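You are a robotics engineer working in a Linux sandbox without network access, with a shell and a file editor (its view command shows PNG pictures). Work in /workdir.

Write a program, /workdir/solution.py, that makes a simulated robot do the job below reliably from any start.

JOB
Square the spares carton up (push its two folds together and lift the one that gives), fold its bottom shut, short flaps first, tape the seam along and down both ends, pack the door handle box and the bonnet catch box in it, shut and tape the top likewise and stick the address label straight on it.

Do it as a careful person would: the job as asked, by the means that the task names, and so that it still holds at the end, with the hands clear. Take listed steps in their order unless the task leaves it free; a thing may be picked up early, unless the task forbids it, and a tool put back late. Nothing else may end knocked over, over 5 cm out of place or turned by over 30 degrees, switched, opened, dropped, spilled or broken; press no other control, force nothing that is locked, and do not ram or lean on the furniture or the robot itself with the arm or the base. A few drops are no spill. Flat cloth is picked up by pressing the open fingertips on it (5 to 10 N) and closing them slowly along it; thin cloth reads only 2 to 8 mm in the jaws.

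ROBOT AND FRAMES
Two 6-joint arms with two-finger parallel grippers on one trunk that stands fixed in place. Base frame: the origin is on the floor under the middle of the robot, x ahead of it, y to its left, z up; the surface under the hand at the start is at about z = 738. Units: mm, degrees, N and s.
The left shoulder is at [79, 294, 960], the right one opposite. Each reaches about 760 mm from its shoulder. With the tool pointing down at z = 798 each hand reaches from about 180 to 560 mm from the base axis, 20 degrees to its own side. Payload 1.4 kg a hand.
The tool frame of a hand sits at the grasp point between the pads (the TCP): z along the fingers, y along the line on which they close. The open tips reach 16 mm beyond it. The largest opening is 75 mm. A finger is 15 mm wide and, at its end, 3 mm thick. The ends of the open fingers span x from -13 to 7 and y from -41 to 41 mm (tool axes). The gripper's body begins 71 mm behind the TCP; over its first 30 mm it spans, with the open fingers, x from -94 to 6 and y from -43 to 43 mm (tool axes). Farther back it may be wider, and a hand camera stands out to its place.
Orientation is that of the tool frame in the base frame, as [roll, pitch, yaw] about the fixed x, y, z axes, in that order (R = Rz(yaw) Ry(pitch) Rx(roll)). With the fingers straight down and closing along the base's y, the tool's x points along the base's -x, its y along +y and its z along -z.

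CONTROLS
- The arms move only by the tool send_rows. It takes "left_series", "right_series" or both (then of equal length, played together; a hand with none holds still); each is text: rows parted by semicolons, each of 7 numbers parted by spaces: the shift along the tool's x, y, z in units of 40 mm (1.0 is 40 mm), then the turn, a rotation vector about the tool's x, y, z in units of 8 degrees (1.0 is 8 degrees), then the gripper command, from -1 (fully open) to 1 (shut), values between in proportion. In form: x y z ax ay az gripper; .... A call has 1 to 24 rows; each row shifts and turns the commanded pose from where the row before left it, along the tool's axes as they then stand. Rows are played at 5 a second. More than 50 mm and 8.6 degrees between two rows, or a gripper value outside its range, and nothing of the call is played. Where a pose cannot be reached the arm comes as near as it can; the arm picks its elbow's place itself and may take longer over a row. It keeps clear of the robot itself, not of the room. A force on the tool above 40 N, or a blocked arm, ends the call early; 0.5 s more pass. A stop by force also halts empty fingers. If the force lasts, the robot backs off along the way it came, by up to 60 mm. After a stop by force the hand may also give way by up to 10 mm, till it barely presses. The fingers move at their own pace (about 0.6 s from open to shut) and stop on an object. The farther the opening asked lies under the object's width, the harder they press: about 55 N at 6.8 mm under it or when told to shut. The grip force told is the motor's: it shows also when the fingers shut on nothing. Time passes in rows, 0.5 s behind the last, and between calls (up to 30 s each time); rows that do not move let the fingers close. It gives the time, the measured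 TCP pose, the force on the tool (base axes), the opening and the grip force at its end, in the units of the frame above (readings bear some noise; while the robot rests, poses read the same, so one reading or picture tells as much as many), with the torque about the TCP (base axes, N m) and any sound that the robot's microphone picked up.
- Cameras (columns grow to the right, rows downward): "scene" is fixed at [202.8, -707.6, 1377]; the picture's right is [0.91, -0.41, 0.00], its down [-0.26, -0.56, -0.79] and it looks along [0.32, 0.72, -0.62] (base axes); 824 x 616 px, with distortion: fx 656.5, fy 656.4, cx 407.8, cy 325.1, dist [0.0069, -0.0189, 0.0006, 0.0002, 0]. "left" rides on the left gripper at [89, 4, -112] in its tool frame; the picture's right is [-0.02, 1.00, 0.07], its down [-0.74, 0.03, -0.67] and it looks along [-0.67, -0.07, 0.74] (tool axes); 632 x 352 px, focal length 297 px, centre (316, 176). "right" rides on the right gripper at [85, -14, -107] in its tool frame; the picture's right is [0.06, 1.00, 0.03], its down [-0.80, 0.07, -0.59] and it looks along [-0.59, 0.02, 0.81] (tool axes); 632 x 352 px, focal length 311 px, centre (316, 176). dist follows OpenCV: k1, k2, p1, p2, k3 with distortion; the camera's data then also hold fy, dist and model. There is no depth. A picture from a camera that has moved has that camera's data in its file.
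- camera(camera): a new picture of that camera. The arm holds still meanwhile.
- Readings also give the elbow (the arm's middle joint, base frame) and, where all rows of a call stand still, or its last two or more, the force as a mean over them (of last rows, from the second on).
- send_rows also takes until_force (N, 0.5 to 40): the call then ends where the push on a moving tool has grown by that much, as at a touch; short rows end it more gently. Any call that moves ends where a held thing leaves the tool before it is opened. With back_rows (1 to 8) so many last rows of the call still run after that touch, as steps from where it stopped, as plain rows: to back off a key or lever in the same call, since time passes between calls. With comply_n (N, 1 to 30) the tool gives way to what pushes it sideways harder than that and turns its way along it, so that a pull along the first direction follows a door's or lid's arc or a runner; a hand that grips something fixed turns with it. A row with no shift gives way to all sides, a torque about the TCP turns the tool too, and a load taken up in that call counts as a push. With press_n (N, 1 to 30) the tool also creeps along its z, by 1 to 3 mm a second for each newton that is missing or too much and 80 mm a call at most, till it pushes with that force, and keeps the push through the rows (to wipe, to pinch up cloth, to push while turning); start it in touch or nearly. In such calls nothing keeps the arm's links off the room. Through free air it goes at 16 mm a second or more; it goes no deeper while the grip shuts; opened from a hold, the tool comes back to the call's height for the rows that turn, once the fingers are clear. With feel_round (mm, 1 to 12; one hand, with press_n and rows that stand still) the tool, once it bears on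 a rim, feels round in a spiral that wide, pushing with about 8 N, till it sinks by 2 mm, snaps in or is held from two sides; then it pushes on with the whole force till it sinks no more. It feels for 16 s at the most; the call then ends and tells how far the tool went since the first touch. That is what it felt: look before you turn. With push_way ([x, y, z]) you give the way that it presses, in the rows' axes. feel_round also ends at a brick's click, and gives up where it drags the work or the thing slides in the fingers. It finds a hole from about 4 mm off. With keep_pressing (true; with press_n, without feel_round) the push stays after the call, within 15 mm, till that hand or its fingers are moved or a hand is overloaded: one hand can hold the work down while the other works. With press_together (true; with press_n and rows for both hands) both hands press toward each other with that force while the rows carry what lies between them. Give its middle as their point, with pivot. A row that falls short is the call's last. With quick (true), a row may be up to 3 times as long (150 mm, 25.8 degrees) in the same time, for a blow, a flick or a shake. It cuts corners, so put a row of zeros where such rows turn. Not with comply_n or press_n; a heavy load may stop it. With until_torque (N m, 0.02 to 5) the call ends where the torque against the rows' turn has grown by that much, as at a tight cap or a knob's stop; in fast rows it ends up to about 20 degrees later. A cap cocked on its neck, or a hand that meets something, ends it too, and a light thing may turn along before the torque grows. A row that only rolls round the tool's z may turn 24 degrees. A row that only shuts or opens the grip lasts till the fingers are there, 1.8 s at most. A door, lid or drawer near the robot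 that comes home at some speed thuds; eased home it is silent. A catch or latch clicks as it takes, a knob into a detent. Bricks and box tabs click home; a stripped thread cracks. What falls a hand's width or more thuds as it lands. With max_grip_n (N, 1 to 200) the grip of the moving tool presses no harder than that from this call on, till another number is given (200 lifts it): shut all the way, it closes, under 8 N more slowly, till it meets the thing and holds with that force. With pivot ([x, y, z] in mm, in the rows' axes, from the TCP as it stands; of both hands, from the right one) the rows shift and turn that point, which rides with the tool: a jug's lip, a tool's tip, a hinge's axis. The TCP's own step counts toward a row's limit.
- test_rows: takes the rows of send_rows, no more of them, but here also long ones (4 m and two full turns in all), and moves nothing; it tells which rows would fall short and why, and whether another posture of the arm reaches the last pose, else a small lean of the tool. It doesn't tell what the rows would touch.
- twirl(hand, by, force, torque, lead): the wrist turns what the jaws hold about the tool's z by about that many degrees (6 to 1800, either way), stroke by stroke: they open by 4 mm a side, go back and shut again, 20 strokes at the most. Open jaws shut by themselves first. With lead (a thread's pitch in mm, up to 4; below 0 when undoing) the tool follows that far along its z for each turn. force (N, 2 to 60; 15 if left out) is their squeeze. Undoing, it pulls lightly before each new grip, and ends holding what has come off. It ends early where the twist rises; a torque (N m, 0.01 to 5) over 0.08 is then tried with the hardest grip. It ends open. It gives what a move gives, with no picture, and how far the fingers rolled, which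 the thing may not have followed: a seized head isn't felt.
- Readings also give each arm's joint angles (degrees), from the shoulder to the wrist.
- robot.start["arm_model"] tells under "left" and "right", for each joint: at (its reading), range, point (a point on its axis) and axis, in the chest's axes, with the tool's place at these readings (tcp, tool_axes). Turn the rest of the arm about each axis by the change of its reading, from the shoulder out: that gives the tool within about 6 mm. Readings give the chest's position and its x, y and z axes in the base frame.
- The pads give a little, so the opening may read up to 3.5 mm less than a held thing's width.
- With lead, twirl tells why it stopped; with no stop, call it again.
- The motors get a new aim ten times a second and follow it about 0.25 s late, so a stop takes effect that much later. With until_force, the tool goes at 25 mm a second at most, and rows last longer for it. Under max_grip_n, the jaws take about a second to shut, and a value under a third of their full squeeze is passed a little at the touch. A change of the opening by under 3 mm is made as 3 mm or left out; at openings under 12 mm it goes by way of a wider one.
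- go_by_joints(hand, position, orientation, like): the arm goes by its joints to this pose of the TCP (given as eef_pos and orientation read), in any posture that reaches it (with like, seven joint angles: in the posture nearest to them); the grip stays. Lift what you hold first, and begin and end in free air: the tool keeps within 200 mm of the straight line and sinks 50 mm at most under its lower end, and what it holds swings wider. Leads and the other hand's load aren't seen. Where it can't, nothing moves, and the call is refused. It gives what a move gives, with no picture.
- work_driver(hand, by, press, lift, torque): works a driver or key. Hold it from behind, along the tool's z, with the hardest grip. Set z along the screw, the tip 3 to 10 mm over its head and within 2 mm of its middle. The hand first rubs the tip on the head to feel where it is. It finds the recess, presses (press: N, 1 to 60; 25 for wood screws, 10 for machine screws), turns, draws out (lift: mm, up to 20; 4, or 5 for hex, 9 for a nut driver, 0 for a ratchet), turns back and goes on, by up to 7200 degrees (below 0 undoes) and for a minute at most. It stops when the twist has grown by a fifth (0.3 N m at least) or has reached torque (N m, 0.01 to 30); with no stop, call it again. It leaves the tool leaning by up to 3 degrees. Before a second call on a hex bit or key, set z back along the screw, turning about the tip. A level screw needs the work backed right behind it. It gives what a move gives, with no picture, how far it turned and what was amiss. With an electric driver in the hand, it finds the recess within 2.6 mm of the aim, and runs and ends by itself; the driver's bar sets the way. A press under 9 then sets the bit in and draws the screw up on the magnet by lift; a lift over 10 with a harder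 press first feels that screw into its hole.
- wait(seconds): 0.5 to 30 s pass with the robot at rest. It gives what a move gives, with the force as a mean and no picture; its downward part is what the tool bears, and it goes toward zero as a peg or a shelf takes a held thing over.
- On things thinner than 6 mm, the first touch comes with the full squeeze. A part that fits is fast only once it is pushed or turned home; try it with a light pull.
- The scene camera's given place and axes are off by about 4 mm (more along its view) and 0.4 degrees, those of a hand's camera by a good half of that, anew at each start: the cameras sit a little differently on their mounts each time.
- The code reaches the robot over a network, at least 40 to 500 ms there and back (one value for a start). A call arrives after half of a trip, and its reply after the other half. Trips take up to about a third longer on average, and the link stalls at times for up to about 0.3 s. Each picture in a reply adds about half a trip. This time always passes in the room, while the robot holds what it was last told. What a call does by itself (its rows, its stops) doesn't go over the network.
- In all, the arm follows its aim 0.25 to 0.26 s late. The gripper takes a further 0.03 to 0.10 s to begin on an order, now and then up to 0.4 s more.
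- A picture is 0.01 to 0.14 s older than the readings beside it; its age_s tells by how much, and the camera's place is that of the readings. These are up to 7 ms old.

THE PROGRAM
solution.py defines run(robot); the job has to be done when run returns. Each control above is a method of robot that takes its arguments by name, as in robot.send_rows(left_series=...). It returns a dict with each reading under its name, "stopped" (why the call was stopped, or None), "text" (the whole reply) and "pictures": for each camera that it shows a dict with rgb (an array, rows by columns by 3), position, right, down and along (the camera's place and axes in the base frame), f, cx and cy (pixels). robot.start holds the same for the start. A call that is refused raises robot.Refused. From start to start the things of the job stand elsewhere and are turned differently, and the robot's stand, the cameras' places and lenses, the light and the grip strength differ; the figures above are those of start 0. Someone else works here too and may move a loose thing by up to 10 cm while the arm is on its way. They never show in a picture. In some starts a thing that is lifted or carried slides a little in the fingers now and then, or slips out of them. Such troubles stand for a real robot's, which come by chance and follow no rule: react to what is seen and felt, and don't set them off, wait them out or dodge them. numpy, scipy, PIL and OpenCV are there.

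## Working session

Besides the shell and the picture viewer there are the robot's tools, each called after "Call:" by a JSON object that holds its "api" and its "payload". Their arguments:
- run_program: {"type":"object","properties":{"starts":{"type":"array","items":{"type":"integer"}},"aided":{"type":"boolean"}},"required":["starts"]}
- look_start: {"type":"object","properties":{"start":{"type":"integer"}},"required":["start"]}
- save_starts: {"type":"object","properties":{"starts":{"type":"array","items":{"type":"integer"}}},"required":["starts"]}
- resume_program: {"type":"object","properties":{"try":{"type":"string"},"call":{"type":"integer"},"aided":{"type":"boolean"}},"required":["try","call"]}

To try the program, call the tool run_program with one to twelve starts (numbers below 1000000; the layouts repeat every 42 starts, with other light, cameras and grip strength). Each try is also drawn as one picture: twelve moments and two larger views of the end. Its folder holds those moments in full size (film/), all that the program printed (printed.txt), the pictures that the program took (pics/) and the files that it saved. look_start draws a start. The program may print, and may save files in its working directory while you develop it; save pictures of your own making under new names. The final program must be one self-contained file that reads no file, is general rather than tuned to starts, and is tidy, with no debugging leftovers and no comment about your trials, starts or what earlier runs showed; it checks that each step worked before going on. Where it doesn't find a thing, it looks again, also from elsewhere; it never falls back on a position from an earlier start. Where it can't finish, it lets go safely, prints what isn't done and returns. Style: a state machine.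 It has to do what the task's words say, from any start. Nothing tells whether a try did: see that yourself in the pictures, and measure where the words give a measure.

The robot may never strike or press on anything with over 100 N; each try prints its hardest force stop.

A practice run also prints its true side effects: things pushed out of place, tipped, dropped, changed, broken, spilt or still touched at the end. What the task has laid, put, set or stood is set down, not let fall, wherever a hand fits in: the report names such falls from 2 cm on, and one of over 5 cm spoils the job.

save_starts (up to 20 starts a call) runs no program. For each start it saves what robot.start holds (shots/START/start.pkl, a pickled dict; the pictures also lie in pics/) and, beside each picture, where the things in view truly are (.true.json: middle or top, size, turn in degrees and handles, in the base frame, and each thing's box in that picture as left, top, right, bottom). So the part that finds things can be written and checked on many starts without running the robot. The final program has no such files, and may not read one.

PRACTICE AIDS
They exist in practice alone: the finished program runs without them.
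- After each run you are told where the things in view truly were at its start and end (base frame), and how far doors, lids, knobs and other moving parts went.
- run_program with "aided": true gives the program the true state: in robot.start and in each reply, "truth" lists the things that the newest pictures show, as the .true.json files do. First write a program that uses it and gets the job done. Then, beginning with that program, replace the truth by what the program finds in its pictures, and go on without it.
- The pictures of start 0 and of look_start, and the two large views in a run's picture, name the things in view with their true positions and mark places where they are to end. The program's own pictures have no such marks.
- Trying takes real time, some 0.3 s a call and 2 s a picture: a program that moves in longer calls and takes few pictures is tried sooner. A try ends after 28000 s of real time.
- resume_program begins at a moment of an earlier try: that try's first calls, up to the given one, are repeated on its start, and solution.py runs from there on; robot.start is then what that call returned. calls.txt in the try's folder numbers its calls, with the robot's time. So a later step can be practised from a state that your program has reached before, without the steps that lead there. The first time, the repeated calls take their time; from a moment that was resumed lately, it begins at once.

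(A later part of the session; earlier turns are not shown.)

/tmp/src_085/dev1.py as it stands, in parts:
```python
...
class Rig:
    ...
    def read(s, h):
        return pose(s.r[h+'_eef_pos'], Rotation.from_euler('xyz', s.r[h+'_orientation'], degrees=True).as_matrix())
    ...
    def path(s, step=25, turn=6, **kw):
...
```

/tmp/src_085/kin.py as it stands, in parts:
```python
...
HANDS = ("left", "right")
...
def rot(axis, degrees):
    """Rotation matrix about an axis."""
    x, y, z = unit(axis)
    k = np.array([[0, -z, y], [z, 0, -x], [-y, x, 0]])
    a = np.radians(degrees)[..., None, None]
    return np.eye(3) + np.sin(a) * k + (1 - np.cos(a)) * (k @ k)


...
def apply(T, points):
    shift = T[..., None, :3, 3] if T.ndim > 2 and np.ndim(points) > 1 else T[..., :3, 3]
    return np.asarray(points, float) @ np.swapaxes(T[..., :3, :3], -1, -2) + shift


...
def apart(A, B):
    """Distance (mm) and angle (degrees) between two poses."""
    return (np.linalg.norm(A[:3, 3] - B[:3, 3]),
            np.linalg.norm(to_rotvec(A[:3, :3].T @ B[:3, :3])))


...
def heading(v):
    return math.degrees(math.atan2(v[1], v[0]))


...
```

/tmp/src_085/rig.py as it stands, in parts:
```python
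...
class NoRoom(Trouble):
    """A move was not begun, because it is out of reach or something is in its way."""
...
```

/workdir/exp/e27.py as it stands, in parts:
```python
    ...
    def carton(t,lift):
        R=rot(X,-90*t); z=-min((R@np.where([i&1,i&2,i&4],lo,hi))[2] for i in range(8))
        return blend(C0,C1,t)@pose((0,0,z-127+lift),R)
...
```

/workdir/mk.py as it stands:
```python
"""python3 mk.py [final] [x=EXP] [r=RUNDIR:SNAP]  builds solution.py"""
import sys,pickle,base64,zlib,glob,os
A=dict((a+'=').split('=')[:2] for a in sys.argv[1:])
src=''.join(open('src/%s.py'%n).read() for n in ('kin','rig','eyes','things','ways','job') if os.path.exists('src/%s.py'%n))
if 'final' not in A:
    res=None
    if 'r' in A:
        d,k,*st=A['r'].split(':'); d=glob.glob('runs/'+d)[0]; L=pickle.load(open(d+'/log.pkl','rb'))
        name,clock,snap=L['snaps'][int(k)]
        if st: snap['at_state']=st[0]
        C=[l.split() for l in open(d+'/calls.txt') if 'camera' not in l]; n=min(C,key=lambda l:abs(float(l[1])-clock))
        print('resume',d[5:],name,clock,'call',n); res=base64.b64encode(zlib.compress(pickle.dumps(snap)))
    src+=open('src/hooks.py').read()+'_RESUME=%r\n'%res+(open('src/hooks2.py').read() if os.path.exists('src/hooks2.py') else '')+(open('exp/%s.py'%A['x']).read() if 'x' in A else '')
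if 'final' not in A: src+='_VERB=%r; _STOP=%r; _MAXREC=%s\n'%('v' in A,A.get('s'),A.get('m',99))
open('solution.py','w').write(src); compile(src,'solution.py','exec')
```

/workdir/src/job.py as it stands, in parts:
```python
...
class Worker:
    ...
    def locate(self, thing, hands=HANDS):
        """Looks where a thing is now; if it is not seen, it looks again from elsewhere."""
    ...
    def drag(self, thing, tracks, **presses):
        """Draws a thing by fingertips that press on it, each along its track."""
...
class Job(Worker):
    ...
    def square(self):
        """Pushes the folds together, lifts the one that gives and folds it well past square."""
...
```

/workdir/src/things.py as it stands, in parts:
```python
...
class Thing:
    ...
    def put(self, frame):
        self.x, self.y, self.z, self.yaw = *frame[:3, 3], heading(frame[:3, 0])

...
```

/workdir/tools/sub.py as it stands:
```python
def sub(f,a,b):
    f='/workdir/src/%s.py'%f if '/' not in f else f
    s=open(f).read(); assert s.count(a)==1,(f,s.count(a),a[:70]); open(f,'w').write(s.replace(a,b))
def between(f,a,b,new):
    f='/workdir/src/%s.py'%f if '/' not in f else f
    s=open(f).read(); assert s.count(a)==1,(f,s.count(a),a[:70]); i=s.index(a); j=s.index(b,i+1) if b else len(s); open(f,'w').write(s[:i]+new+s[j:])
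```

```bash
cd /workdir && wc -l src/*.py && grep -n "^def \|^class \|^    def " src/job.py | head -150
```

```text
    90 src/dev0.py
   170 src/dev1.py
   288 src/eyes.py
    52 src/hooks.py
    75 src/hooks2.py
  1070 src/job.py
   223 src/kin.py
   144 src/kin0.py
   181 src/kin_old.py
   362 src/rig.py
   578 src/things.py
   335 src/ways.py
  3568 total
20:def spread_out(postures, count):
34:def room_for(points, frames, blocks):
39:def effort(start, goals):
45:def first_good(choices, merit, enough):
55:def nearer_hand(thing):
59:def clear_of(at):
64:def from_above(frames, grips):
70:class Worker:
73:    def __init__(self, robot):
82:    def things(self, *but):
88:    def blocks(self, *but):
91:    def room(self, *but):
94:    def rest(self, hand):
97:    def travel(self, hand, goal):
107:    def plan(self, hand, make, options, but=(), **demands):
111:    def best_room(self, hand, make, options, blocks, opening=0, other=None):
116:    def plan_both(self, make, options, cost, thing=None, hands=HANDS):
125:    def begin(self, ways, **openings):
136:    def along(self, ways, first, last, step=8):
139:    def look_over(self, thing, hands, attempt=0):
150:    def find_in(self, views, thing, reach=170):
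156:    def scan(self, hand):
166:    def locate(self, thing, hands=HANDS):
176:    def find_any_way(self, views, thing, reach):
183:    def locate_either_way(self):
187:    def locate_fallen(self, thing):
199:    def pick(self, hand, thing, grip, views, squeeze=None):
222:    def put_down(self, hand, goal):
239:    def grip_room(self, hand, thing, frames, grips):
245:    def carry(self, thing, hands, grips, goals, views):
265:    def drag(self, thing, tracks, **presses):
274:    def draw_nearer(self, thing, grips, hands=HANDS):
292:    def park(self, box, zones, packer):
307:    def gun_sweep(self, top, grip):
313:    def stand_for(self, work, movable=()):
335:    def room_to_slide(self, goal):
339:    def slide(self, goal):
357:    def crease(self):
372:    def gun_places(self, ways, zones=()):
382:    def room_at_gun(self, frames, ways):
386:    def move_gun(self, places, views):
394:    def flip_gun(self, views):
421:    def back_off(self):
447:def box_grips(box, pitches=(6, 0, 12), places=(0,), rolls=(0,)):
462:class Job(Worker):
465:    def __init__(self, robot):
473:    def end(self):
476:    def come_home(self):
484:    def look_around(self):
509:    def survey(self):
536:    def note_gun(self):
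542:    def squares_at(self, frame, margin, movable):
553:    def path_to_square(self, movable, margin):
568:    def lay_out(self):
605:    def square(self):
629:    def stand_up(self):
651:    def fold_short(self):
678:    def fold_long(self):
706:    def take_gun(self):
719:    def fetch_gun(self):
736:    def sight_roller(self):
745:    def tape(self):
793:    def check_tape(self):
811:    def turn(self):
824:    def feels_shut(self):
836:    def check_turn(self):
849:    def free_stands(self, xs, ys, yaws):
858:    def carton_at(self, frame):
865:    def room_to_pack(self, frame, hand):
875:    def arrange(self):
890:    def pack(self):
915:    def check_pack(self):
927:    def sweep(self):
938:    def label_way(self, side, pitch, slant):
942:    def label_room(self):
945:    def make_way(self):
957:    def peel(self):
978:    def label(self):
999:    def check_label(self):
1013:    def clear(self):
1025:    def recover(self):
1045:    def give_up(self):
1050:    def run(self):
1065:    def step(self, state):
1069:def run(robot):
```

```bash
cd /workdir && cat mm.sh
```

```text
# sh mm.sh "a,b" "c,d" [args]: two mocks in parallel
cd /workdir; export OMP_NUM_THREADS=1 OPENBLAS_NUM_THREADS=1
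python3 -u tools/mock.py $1 $3 > /tmp/m1.txt 2>&1 & python3 -u tools/mock.py $2 $3 > /tmp/m2.txt 2>&1; wait; cat /tmp/m1.txt /tmp/m2.txt | cut -c1-220
```

```bash
cd /workdir && sed -n 1,68p src/job.py && sed -n 105,137p src/job.py && sed -n 265,274p src/job.py && sed -n 540,605p src/job.py && grep -n "DRAGGING" -A12 src/ways.py | head -70
```

```text
# ---------------------------------------------------------------- looking and handling

HOME = {"left": vec(-50, -5, 95, 80, 0, 0), "right": vec(36, -18, 108, 80, 0, 0)}
REST = {"left": vec(-35, -38, 108, 80, 0, 0), "right": vec(-5, -38, 108, 80, 0, 0)}
FOLDED = vec(0, -55, 112, 82, 0, 0)
UNSEEN_ROOM = [block(np.eye(4), (0, -1500, 0), (1500, 1500, 855)),
               block(level(158, 321, 0, -38), (0, 0, 0), (1500, 900, 2500)),
               block(np.eye(4), (520, -1500, 0), (1500, 1500, 1040)),
               block(np.eye(4), (290, -1500, 0), (1500, -400, 1040))]
SURVEY = {"left": [(330, 170), (560, 100), (420, -130)],
          "right": [(300, 250), (560, 100), (420, -130), (450, -560), (190, -520)]}
# Where the carton best stands (x, y, yaws) for each piece of work, and the ground that it then takes.
STANDS = {"short": (378, -70, (-83, -77, -89)), "long": (385, -70, (-41, -48, -34)),
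          "tape": (412, -100, (-43,)), "turn": (400, -85, (-55, -63, -47))}
GROUND = dict.fromkeys(STANDS, ((-122, -92, 0), (122, 92, 100))) | {"turn": ((-118, -170, 0), (118, 135, 100))}


def spread_out(postures, count):
    """Picks postures that differ most, in the order of a short round trip."""
    scaled = postures / postures.std(0)
    distance = np.linalg.norm(scaled[:, None] - scaled, axis=-1)
    picked = [0]
    while len(picked) < count:
        picked.append(distance[picked].min(0).argmax())
    trip = [picked.pop()]
    while picked:
        trip.append(min(picked, key=lambda i: np.linalg.norm(postures[i] - postures[trip[-1]])))
        picked.remove(trip[-1])
    return postures[trip]


def room_for(points, frames, blocks):
    """For each frame, how far the points, given in that frame, stay from the blocks."""
    return gaps_to_blocks((apply(frames, points), 0), blocks).min(-1)


def effort(start, goals):
    """A measure, in mm, of the way from a pose on the bench to each of some others."""
    turn = np.degrees(np.arccos(np.clip(goals[..., :3, 0] @ start[:3, 0], -1, 1)))
    return np.linalg.norm(goals[..., :3, 3] - start[:3, 3], axis=-1) + 2 * turn


def first_good(choices, merit, enough):
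    """The first choice whose merit is enough, or else the best one."""
    merits = []
    for choice in choices:
        merits.append(merit(choice))
        if merits[-1] >= enough:
            break
    return choices[np.argmax(merits)]


def nearer_hand(thing):
    return min(HANDS, key=lambda hand: np.linalg.norm(BASE[hand] - thing.middle))


def clear_of(at):
    """Where a hand comes from and goes back to: over a grip, or behind it if one finger is below the other."""
    return np.where(np.abs(at[..., 2:3, 1:2]) > 0.6, at @ pose(-65 * Z), pose(65 * Z) @ at)


def from_above(frames, grips):
    """For each frame and grip, the poses over the grip and at it."""
    at = frames[..., None, :, :] @ grips
    return np.stack([clear_of(at), at], -3)

        return self.rig.travel(hand, goal, self.room())

    def plan(self, hand, make, options, but=(), **demands):
        """The best of a hand's ways; the things named in but may be touched."""
        return make(*self.rig.choose(hand, make, options, self.room(*but), **demands))

    def best_room(self, hand, make, options, blocks, opening=0, other=None):
        """The most room that any of a hand's ways has."""
        ways = np.array([poses_of(make(*option)) for option in itertools.product(*options)])
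        return self.rig.rate(hand, ways, blocks, opening, other=other).max()

    def plan_both(self, make, options, cost, thing=None, hands=HANDS):
        """The best ways of the hands at the carton or another thing."""
        ways, other = {}, None
        for hand in hands:
            ways[hand] = self.plan(hand, partial(make, hand), options, [thing or self.carton],
                                   cost=partial(cost, hand), other=other)
            other = shunned(arm_balls(hand, joints_for(hand, poses_of(ways[hand]))[0], 0))
        return ways

    def begin(self, ways, **openings):
        self.rig.jaws(**dict.fromkeys(ways, 0) | openings)
        for hand in set(HANDS) - set(ways):
            if not self.arms[hand].busy:
                self.rest(hand)
        for hand, way in ways.items():
            self.travel(hand, way[0])
        for hand, way in ways.items():
            if apart(self.arms[hand].aim, poses_of(way)[0])[0] > 1:
                self.rig.travel(hand, way[0], self.room())

    def along(self, ways, first, last, step=8):
        self.rig.follow(step, 5, **{hand: way[first:last] for hand, way in ways.items()})
    def drag(self, thing, tracks, **presses):
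        """Draws a thing by fingertips that press on it, each along its track."""
        ways = self.plan_both(lambda hand, *option: dragging_way(hand, tracks[hand], presses[hand], *option),
                              DRAGGING, dragging_cost, thing, tracks)
        self.begin(ways)
        self.along(ways, 1, -2)
        self.rig.steer({hand: way[-3] for hand, way in ways.items()}, NO_PUSH)
        self.along(ways, -2, None)

    def draw_nearer(self, thing, grips, hands=HANDS):
        return "lay_out"

    def squares_at(self, frame, margin, movable):
        """Whether the flat carton can be squared and stood up from a pose."""
        carton, room = copy.copy(self.carton), self.room(self.carton, *movable)
        carton.put(frame)
        tube = copy.copy(carton)
        tube.open_to(85)
        steps = [(hand, partial(squaring_way, carton, hand), SQUARING) for hand in HANDS]
        steps.append(("left", partial(standing_way, tube, self.stands["short"]), STANDING))
        return room_for(patch((-205, -60), (205, 60)), frame, self.bench.beyond()) > 10 and all(
            self.best_room(*step, room, 20) > margin for step in steps)

    def path_to_square(self, movable, margin):
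        """The poses by which the flat carton comes to where it can be squared, if there are any."""
        start, fixed = self.carton.frame, self.blocks(self.carton, *movable)
        if self.squares_at(start, max(margin - 9, 0), movable):
            return [start]
        goals = self.bench.places(range(380, 500, 20), range(-330, -50, 30), range(-110, -79, 10))
        for goal, bow in itertools.product(sorted(goals, key=partial(effort, start)), (0, 40, 80)):
            aside = -bow * self.bench.frame[:3, 0]
            path = [shifted(blend(start, goal, t), aside * min(1, 5 * t, 5 - 5 * t))
                    for t in np.linspace(0, 1, 16)]
            gaps = room_for(patch((-182, -127), (182, 127)), np.array(path), fixed)
            if gaps.min() >= min(10, gaps[0] - 3) and self.squares_at(goal, margin, movable):
                return path
        return None

    def lay_out(self):
        """Clears the work place and draws the flat carton to where both hands reach."""
        carton, boxes = self.carton, self.movable
        self.stands = self.stands or {work: self.stand_for(work, [*boxes, self.gun]) for work in STANDS}
        for margin, movable in itertools.product((18, 10, 4), (boxes, [*boxes, self.gun])):
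            if path := self.path_to_square(movable, margin):
                zones = [block(frame, (-182, -127, 0), (182, 127, 100)) for frame in path]
                with suppress(NoRoom):
                    if self.gun in movable:
                        places = self.gun_places(TAKING_UP, zones + [block(path[-1], (0, -100, 0), (305, 100, 100))])
                        self.carry(self.gun, ["right"], GUN_GRIPS, places, self.locate(self.gun, ["right"]))
                    break
        else:
            raise Trouble("there is no room to square the carton")
        zones += [block(path[-1], (-240, -30, 0), (240, 30, 100))]
        zones += [block(frame, *GROUND[work]) for work, frame in self.stands.items()]
        for box in sorted(boxes, key=lambda box: box.x):
            try:
                if room_for(box.outline(), box.frame, zones) < 0:
                    self.park(box, zones, "left")
            except NoRoom:
                boxes.remove(box)
                self.stands = {}
                return "lay_out"
        self.locate(carton)
        if effort(path[0], carton.frame) > 20:
            return "lay_out"
        if len(path) == 1:
            return "square"
        path = [frame for frame in path if apart(frame, path[0])[1] < 55]
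        across = rot(Z, -heading(path[len(path) // 2][:3, 0])) @ Y
        spots = {"left": rot(Z, 20) @ across * (145, 95, 0) + 12 * Z, "right": -95 * across + 13 * Z}
        self.drag(carton, {hand: [apply(frame, spots[hand]) for frame in path] for hand in HANDS}, left=4, right=5)
        carton.put(path[-1])
        self.locate(carton)
        return "lay_out"

    def square(self):
39:DRAGGING = ((-10, 0, 10, 20, 30, 40, 45, 50, 55, 60, 68), (0, 22, -22, 45, -45))
40-
41-
42-def squaring_way(carton, hand, side, tilt, twist):
43-    """The left fingertips stand on the bench as a stop. The right ones push the carton against
44-    them, and lead its right fold up and over."""
45-    flat, out = carton.skew < 20, OUTWARD[hand] * X
46-    base = carton.frame @ pose(-(75 * cos(carton.skew) + 10) * X)
47-    turn = rot(Z, -90 * OUTWARD[hand]) @ stance(side, tilt, twist=twist)
48-    foot = vec(-103, 0, 5)
49-
50-    def at(angle, squeeze, down=0):
51-        fold = vec(105 + 150 * cos(angle), 0, 6 + 150 * sin(angle))
```

```bash
cd /workdir && sed -n 1,40p src/ways.py && grep -n "def choose" -A32 src/rig.py && grep -n "def rate" -A25 src/rig.py
```

```text
# ---------------------------------------------------------------- ways of the hands
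# Edges have frames like the flaps' hinges: x along the edge, y outward, z up.

EITHER = (1, -1)
OUTWARD = {"left": -1, "right": 1}          # each hand's end of the carton, along its x


def stance(side, tilt, lean=0, twist=0):
    """A hand over an edge: its camera toward side * x, tilted outward, leaning toward x."""
    return rot(Z, twist) @ rot(X, -tilt) @ rot(Y, lean) @ axes(-Z, side * X)


def touch(frame, turn, point, push=NO_PUSH):
    """The station with the fingertips at a point; turn, point and push are given in the frame."""
    return frame @ tip_at(vec(*point), turn), frame[:3, :3] @ vec(*push)


def reaching(hand, point, pitch, roll):
    """A hand over a point, its fingers pitched away from its shoulder."""
    return rot(Z, heading(point - BASE[hand])) @ rot(Y, -pitch) @ TOOL_DOWN @ rot(Z, roll)


def dragging_way(hand, points, press, pitch, roll):
    """Presses the fingertips on the first point, draws them along the others and lifts them."""
    def at(point, up=0, push=NO_PUSH):
        return tip_at(point + Z * up, reaching(hand, points[0], pitch, roll)), press * push

    drawn = [at(b, 0, 0.45 * unit(b - a + 1e-6) - Z) for a, b in itertools.pairwise(points)]
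    return [at(points[0], 35), at(points[0]), at(points[0], 0, -Z), *drawn, at(points[-1]), at(points[-1], 35)]


def dragging_cost(hand, pitch, roll):
    """The tips are to bear with their pads, for the fingers' backs are slippery."""
    return abs(pitch - 10) / 4 + abs(roll) * (1 / 9 + pitch ** 2 / 4000)


DRAGGING = ((-10, 0, 10, 20, 30, 40, 45, 50, 55, 60, 68), (0, 22, -22, 45, -45))

307:    def choose(self, hand, make, options, blocks, cost=lambda *option: 0, ample=10, **carried):
308-        """Of all combinations of options, the one for which make gives the best way."""
309-        options = list(itertools.product(*options))
310-        room = self.rate(hand, np.array([poses_of(make(*o)) for o in options]), blocks, **carried)
311-        merit = 4 * np.minimum(room, ample) + 20 * np.minimum(room, 2) - [cost(*o) for o in options]
312-        if room[merit.argmax()] < -3:
313-            raise NoRoom(f"the {hand} hand has no room for that")
314-        return options[merit.argmax()]
315-
316-    def swing(self, hand, postures):
317-        """Takes an arm straight by its joints through some postures."""
318-        def line(a, b):
319-            return {hand: lambda t: (a + t * (b - a), NO_PUSH)}
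320-
321-        arm = self.arms[hand]
322-        arm.trim = np.zeros(6)
323-        legs = [line(a, b) for a, b in itertools.pairwise([arm.joints, *postures])]
324-        self.play(self.rows_along(legs, *((25, 6) if arm.thing else (40, 8))))
325-
326-    def travel(self, hand, goal, blocks, berth=12):
327-        """Takes a hand through free air, by way of up to two other postures."""
328-        arm, other = self.arms[hand], self.arms[other_hand(hand)].balls()
329-        start, (end, margin) = arm.joints, arm.solve(with_push(goal)[0])
330-        if margin < -3 or gap_between(arm.sweeps([goal]), other) < 5:
331-            raise NoRoom(f"the {hand} hand cannot reach that pose")
332-
333-        def gap(q):
334-            return self.clearance(hand, q, blocks, max(arm.width, arm.opening), arm.held, other)
335-
336-        def free(a, b):
337-            t = np.linspace(0, 1, 4 + int(np.abs(b - a).max() / 2.5))
338-            gaps = gap(a + t[:, None] * (b - a))
339-            ends = np.minimum(gaps[0] - 2 + 40 * t, gaps[-1] + 38 - 40 * t)
296:    def rate(self, hand, poses, blocks, opening=0, held=(), other=None):
297-        """For each row of poses, the least room that it leaves, in mm or in degrees of a joint."""
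298-        q, room = self.arms[hand].solve(poses)
299-        room = room.min(-1)
300-        near = room > -5
301-        if near.any():
302-            gaps = [self.clearance(hand, some, blocks, opening, held, other, touching=True).min(-1)
303-                    for some in np.array_split(q[near], 1 + near.sum() // 150)]
304-            room[near] = np.minimum(room[near], np.concatenate(gaps))
305-        return room
306-
307-    def choose(self, hand, make, options, blocks, cost=lambda *option: 0, ample=10, **carried):
308-        """Of all combinations of options, the one for which make gives the best way."""
309-        options = list(itertools.product(*options))
310-        room = self.rate(hand, np.array([poses_of(make(*o)) for o in options]), blocks, **carried)
311-        merit = 4 * np.minimum(room, ample) + 20 * np.minimum(room, 2) - [cost(*o) for o in options]
312-        if room[merit.argmax()] < -3:
313-            raise NoRoom(f"the {hand} hand has no room for that")
314-        return options[merit.argmax()]
315-
316-    def swing(self, hand, postures):
317-        """Takes an arm straight by its joints through some postures."""
318-        def line(a, b):
319-            return {hand: lambda t: (a + t * (b - a), NO_PUSH)}
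320-
321-        arm = self.arms[hand]
```

```bash
cd /workdir && cat > /tmp/e.py <<'EOF'
exec(open('/workdir/tools/sub.py').read())
between('job','''        path = [frame for frame in path if apart(frame, path[0])[1] < 55]
''','''    def square(self):''','''        self.draw_flat([frame for frame in path if apart(frame, path[0])[1] < 55])
        self.locate(carton)
        return "lay_out"

    def draw_flat(self, path):
        """Draws the flat carton through some poses, with a hand near each of two opposite edges."""
        across = rot(Z, -heading(path[len(path) // 2][:3, 0])) @ Y
        for left, right in (20, 0), (0, 0), (0, 20), (-20, -20):
            spots = {"left": rot(Z, left) @ across * (145, 95, 0) + 12 * Z,
                     "right": rot(Z, right) @ across * -95 + 13 * Z}
            with suppress(NoRoom):
                tracks = {hand: [apply(frame, spots[hand]) for frame in path] for hand in HANDS}
                self.drag(self.carton, tracks, left=4, right=5)
                return self.carton.put(path[-1])
        raise NoRoom("the hands have no room to draw the carton nearer")

''')
EOF
python3 /tmp/e.py && python3 mk.py m=20 && time sh mm.sh 52,10,136 94,117,178 "s=stand_up"
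```

```text
52 ok stand_up t225 calls 126 pics 28 cpu 92 lay_outs 4
10 ok stand_up t186 calls 107 pics 26 cpu 81 lay_outs 4
136 ok stand_up t188 calls 107 pics 26 cpu 70 lay_outs 4
94 ok stand_up t227 calls 127 pics 28 cpu 79 lay_outs 4
117 ok stand_up t179 calls 89 pics 16 cpu 20 lay_outs 2
178 ok stand_up t187 calls 107 pics 26 cpu 92 lay_outs 4
real	4m2.857s
user	7m9.649s
sys	0m1.124s
```

```bash
cd /workdir && python3 mk.py m=20 && cp -r src /tmp/src_087 && wc -l solution.py
```

```text
2993 solution.py
```

Call:
{"api": "run_program", "payload": {"starts": [243,220,233,213,215,222,211,231,246,217,224,239], "aided": true}}

```text
start 243: the program ran to its end; ended at 2203 s after 1057 calls; force stops 0; side effects: none; picture: runs/087_start243/film.png
truly, at the start (base frame, mm): spares carton middle [436.0, -344.0, 741.0], turned -112.0 degrees; door handle box middle [466.0, -35.0, 756.0], turned 105.0 degrees; spares carton inside top [394.0, -327.0, 817.0], turned -112.0 degrees; bonnet catch box middle [356.0, -81.0, 757.0], turned -127.0 degrees; address label middle [592.0, -21.0, 814.0], turned -120.0 degrees; spares carton left bottom flap middle [368.0, -284.0, 747.0], turned to 0.0 degrees (shut 90.0, open 0.0); spares carton front bottom flap middle [353.0, -311.0, 741.0], turned to 0.0 degrees (shut 90.0, open 0.0); spares carton back bottom flap middle [298.0, -450.0, 750.0], turned to 0.0 degrees (shut 90.0, open 0.0); spares carton left wall middle [447.0, -316.0, 747.0], turned to 2.0 degrees (shut 90.0, open 0.0); spares carton back wall middle [380.0, -483.0, 750.0], turned to 178.0 degrees (shut 90.0, open 0.0); spares carton left top flap middle [526.0, -347.0, 747.0], turned to 0.0 degrees (shut 90.0, open 0.0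); spares carton front top flap middle [518.0, -377.0, 741.0], turned to 0.0 degrees (shut 90.0, open 0.0); spares carton back top flap middle [463.0, -516.0, 750.0], turned to 0.0 degrees (shut 90.0, open 0.0)
truly, at the end (base frame, mm): spares carton middle [446.0, -179.0, 791.0], turned -56.0 degrees; address label middle [412.0, -204.0, 844.0], turned -145.0 degrees; spares carton back top flap middle [354.0, -248.0, 842.0], turned to 90.2 degrees (shut 90.0, open 0.0); spares carton back wall middle [322.0, -270.0, 791.0], turned to 92.5 degrees (shut 90.0, open 0.0); spares carton left top flap middle [347.0, -166.0, 838.0], turned to 90.0 degrees (shut 90.0, open 0.0); spares carton right top flap middle [421.0, -282.0, 838.0], turned to 90.0 degrees (shut 90.0, open 0.0); spares carton front top flap middle [414.0, -200.0, 842.0], turned to 90.3 degrees (shut 90.0, open 0.0); spares carton left wall middle [324.0, -136.0, 791.0], turned to 87.5 degrees (shut 90.0, open 0.0); spares carton right wall middle [443.0, -313.0, 791.0], turned to 87.5 degrees (shut 90.0, open 0.0)
truly, parts that move: spares carton left bottom flap turns from 90 (shut) to 0 (open) degrees: 0 at the start, -15.5 to 148.2 on the way, 89.7 at the end; spares carton front bottom flap turns from 90 (shut) to 0 (open) degrees: 0 at the start, -13.5 to 90.3 on the way, 90 at the end; spares carton back bottom flap turns from 90 (shut) to 0 (open) degrees: 0 at the start, -17.5 to 90.3 on the way, 90 at the end; spares carton left wall turns from 90 (shut) to 0 (open) degrees: 2 at the start, 2 to 135 on the way, 87.5 at the end; spares carton back wall turns from 90 (shut) to 0 (open) degrees: 178 at the start, 45 to 178 on the way, 92.5 at the end; spares carton left top flap turns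 from 90 (shut) to 0 (open) degrees: 0 at the start, -15.2 to 149 on the way, 90 at the end; spares carton front top flap turns from 90 (shut) to 0 (open) degrees: 0 at the start, -19.1 to 90.3 on the way, 90.3 at the end; spares carton back top flap turns from 90 (shut) to 0 (open) degrees: 0 at the start, -7.2 to 90.3 on the way, 90.2 at the end

start 220: the program ran to its end; ended at 875 s after 531 calls; force stops 1, the hardest at 40 N; side effects: none; picture: runs/087_start220/film.png
truly, at the start (base frame, mm): door handle box middle [561.0, 186.0, 766.0], turned 98.0 degrees; spares carton inside top [402.0, -194.0, 825.0], turned 111.0 degrees; bonnet catch box middle [414.0, 97.0, 767.0], turned -43.0 degrees; address label middle [650.0, -15.0, 822.0], turned -113.0 degrees; spares carton left top flap middle [292.0, -268.0, 755.0], turned to 0.0 degrees (shut 90.0, open 0.0); spares carton left wall middle [371.0, -238.0, 755.0], turned to 2.0 degrees (shut 90.0, open 0.0); spares carton front top flap middle [278.0, -241.0, 749.0], turned to 0.0 degrees (shut 90.0, open 0.0); spares carton left bottom flap middle [451.0, -208.0, 755.0], turned to 0.0 degrees (shut 90.0, open 0.0); spares carton front bottom flap middle [444.0, -179.0, 749.0], turned to 0.0 degrees (shut 90.0, open 0.0); spares carton back top flap middle [225.0, -101.0, 758.0], turned to 0.0 degrees (shut 90.0, open 0.0); spares carton back wall middle [308.0, -70.0, 758.0], turned to 178.0 degrees (shut 90.0, open 0.0); spares carton back bottom flap middle [391.0, -38.0, 758.0], turned to 0.0 degrees (shut 90.0, open 0.0); leaflet middle [522.0, -457.0, 879.0], turned -153.0 degrees; blue tape gun middle [124.0, -514.0, 776.0], turned -16.0 degrees
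truly, at the end (base frame, mm): door handle box middle [561.0, 186.0, 766.0], turned 98.0 degrees; bonnet catch box middle [467.0, 175.0, 767.0], turned -34.0 degrees; address label middle [650.0, -15.0, 822.0], turned -113.0 degrees; spares carton back bottom flap middle [253.0, 62.0, 902.0], turned to 0.4 degrees (shut 90.0, open 0.0); spares carton left bottom flap middle [291.0, 159.0, 825.0], turned to 0.3 degrees (shut 90.0, open 0.0); spares carton back wall middle [336.0, 32.0, 902.0], turned to 87.8 degrees (shut 90.0, open 0.0); spares carton left wall middle [371.0, 130.0, 825.0], turned to 92.2 degrees (shut 90.0, open 0.0); spares carton right wall middle [299.0, -71.0, 826.0], turned to 92.2 degrees (shut 90.0, open 0.0); spares carton right bottom flap middle [219.0, -42.0, 825.0], turned to 0.0 degrees (shut 90.0, open 0.0); spares carton back top flap middle [420.0, 2.0, 903.0], turned to -1.1 degrees (shut 90.0, open 0.0); spares carton right top flap middle [379.0, -99.0, 825.0], turned to 0.7 degrees (shut 90.0, open 0.0); spares carton front bottom flap middle [251.0, 57.0, 749.0], turned to 0.9 degrees (shut 90.0, open 0.0); blue tape gun middle [124.0, -514.0, 776.0], turned -16.0 degrees; spares carton left top flap middle [451.0, 100.0, 825.0], turned to 1.3 degrees (shut 90.0, open 0.0); leaflet middle [522.0, -457.0, 879.0], turned -153.0 degrees
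truly, parts that move: spares carton left top flap turns from 90 (shut) to 0 (open) degrees: 0 at the start, 0 to 4.4 on the way, 1.3 at the end; spares carton left wall turns from 90 (shut) to 0 (open) degrees: 2 at the start, 2 to 135 on the way, 92.2 at the end; spares carton front top flap turns from 90 (shut) to 0 (open) degrees: 0 at the start, -0.1 to 0.1 on the way, 0.1 at the end; spares carton left bottom flap turns from 90 (shut) to 0 (open) degrees: 0 at the start, 0 to 0.4 on the way, 0.3 at the end; spares carton front bottom flap turns from 90 (shut) to 0 (open) degrees: 0 at the start, 0 to 0.9 on the way, 0.9 at the end; spares carton back top flap turns from 90 (shut) to 0 (open) degrees: 0 at the start, -1.3 to 0.5 on the way, -1.1 at the end; spares carton back wall turns from 90 (shut) to 0 (open) degrees: 178 at the start, 45 to 178 on the way, 87.8 at the end; spares carton back bottom flap turns from 90 (shut) to 0 (open) degrees: 0 at the start, 0 to 0.5 on the way, 0.4 at the end

start 233: the program ran to its end; ended at 2061 s after 1008 calls; force stops 0; side effects: none; picture: runs/087_start233/film.png
truly, at the start (base frame, mm): spares carton middle [484.0, -283.0, 740.0], turned -92.0 degrees; door handle box middle [355.0, 29.0, 755.0], turned -70.0 degrees; spares carton inside top [439.0, -281.0, 817.0], turned -92.0 degrees; bonnet catch box middle [345.0, 176.0, 756.0], turned 180.0 degrees; address label middle [557.0, 5.0, 813.0], turned -80.0 degrees; spares carton left bottom flap middle [400.0, -250.0, 746.0], turned to 0.0 degrees (shut 90.0, open 0.0); spares carton front bottom flap middle [395.0, -280.0, 740.0], turned to 0.0 degrees (shut 90.0, open 0.0); spares carton back bottom flap middle [389.0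, -429.0, 749.0], turned to 0.0 degrees (shut 90.0, open 0.0); spares carton left wall middle [485.0, -253.0, 746.0], turned to 2.0 degrees (shut 90.0, open 0.0); spares carton right bottom flap middle [392.0, -460.0, 742.0], turned to -0.0 degrees (shut 90.0, open 0.0); spares carton back wall middle [478.0, -433.0, 749.0], turned to 178.0 degrees (shut 90.0, open 0.0); label feeder middle [583.0, 10.0, 776.0], turned -80.0 degrees; spares carton right wall middle [476.0, -463.0, 742.0], turned to 2.0 degrees (shut 90.0, open 0.0); spares carton left top flap middle [570.0, -257.0, 746.0], turned to 0.0 degrees (shut 90.0, open 0.0); spares carton front top flap middle [572.0, -287.0, 740.0], turned to 0.0 degrees (shut 90.0, open 0.0); spares carton back top flap middle [566.0, -437.0, 749.0], turned to 0.0 degrees (shut 90.0, open 0.0)
truly, at the end (base frame, mm): spares carton middle [494.0, -135.0, 790.0], turned -41.0 degrees; address label middle [465.0, -168.0, 843.0], turned -135.0 degrees; spares carton back top flap middle [424.0, -227.0, 841.0], turned to 90.2 degrees (shut 90.0, open 0.0); spares carton left top flap middle [395.0, -150.0, 837.0], turned to 89.9 degrees (shut 90.0, open 0.0); spares carton back wall middle [399.0, -256.0, 791.0], turned to 92.5 degrees (shut 90.0, open 0.0); spares carton left wall middle [365.0, -126.0, 791.0], turned to 87.5 degrees (shut 90.0, open 0.0); spares carton right top flap middle [498.0, -241.0, 837.0], turned to 89.9 degrees (shut 90.0, open 0.0); spares carton front top flap middle [469.0, -164.0, 841.0], turned to 89.9 degrees (shut 90.0, open 0.0); spares carton back bottom flap middle [424.0, -227.0, 740.0], turned to 90.0 degrees (shut 90.0, open 0.0); spares carton right wall middle [528.0, -265.0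, 791.0], turned to 87.5 degrees (shut 90.0, open 0.0)
truly, parts that move: spares carton left bottom flap turns from 90 (shut) to 0 (open) degrees: 0 at the start, -16.6 to 148.2 on the way, 89.7 at the end; spares carton front bottom flap turns from 90 (shut) to 0 (open) degrees: 0 at the start, -14.1 to 90.3 on the way, 90 at the end; spares carton back bottom flap turns from 90 (shut) to 0 (open) degrees: 0 at the start, -17.4 to 90.3 on the way, 90 at the end; spares carton left wall turns from 90 (shut) to 0 (open) degrees: 2 at the start, 2 to 135 on the way, 87.5 at the end; spares carton right bottom flap turns from 90 (shut) to 0 (open) degrees: -0 at the start, -0.3 to 143.7 on the way, 89.7 at the end; spares carton back wall turns from 90 (shut) to 0 (open) degrees: 178 at the start, 45 to 178 on the way, 92.5 at the end; spares carton right wall turns from 90 (shut) to 0 (open) degrees: 2 at the start, 2 to 135 on the way, 87.5 at the end; spares carton left top flap turns from 90 (shut) to 0 (open) degrees: 0 at the start, -16.2 to 148.8 on the way, 89.9 at the end

start 213: the program ran to its end; ended at 1988 s after 987 calls; force stops 0; side effects: none; picture: runs/087_start213/film.png
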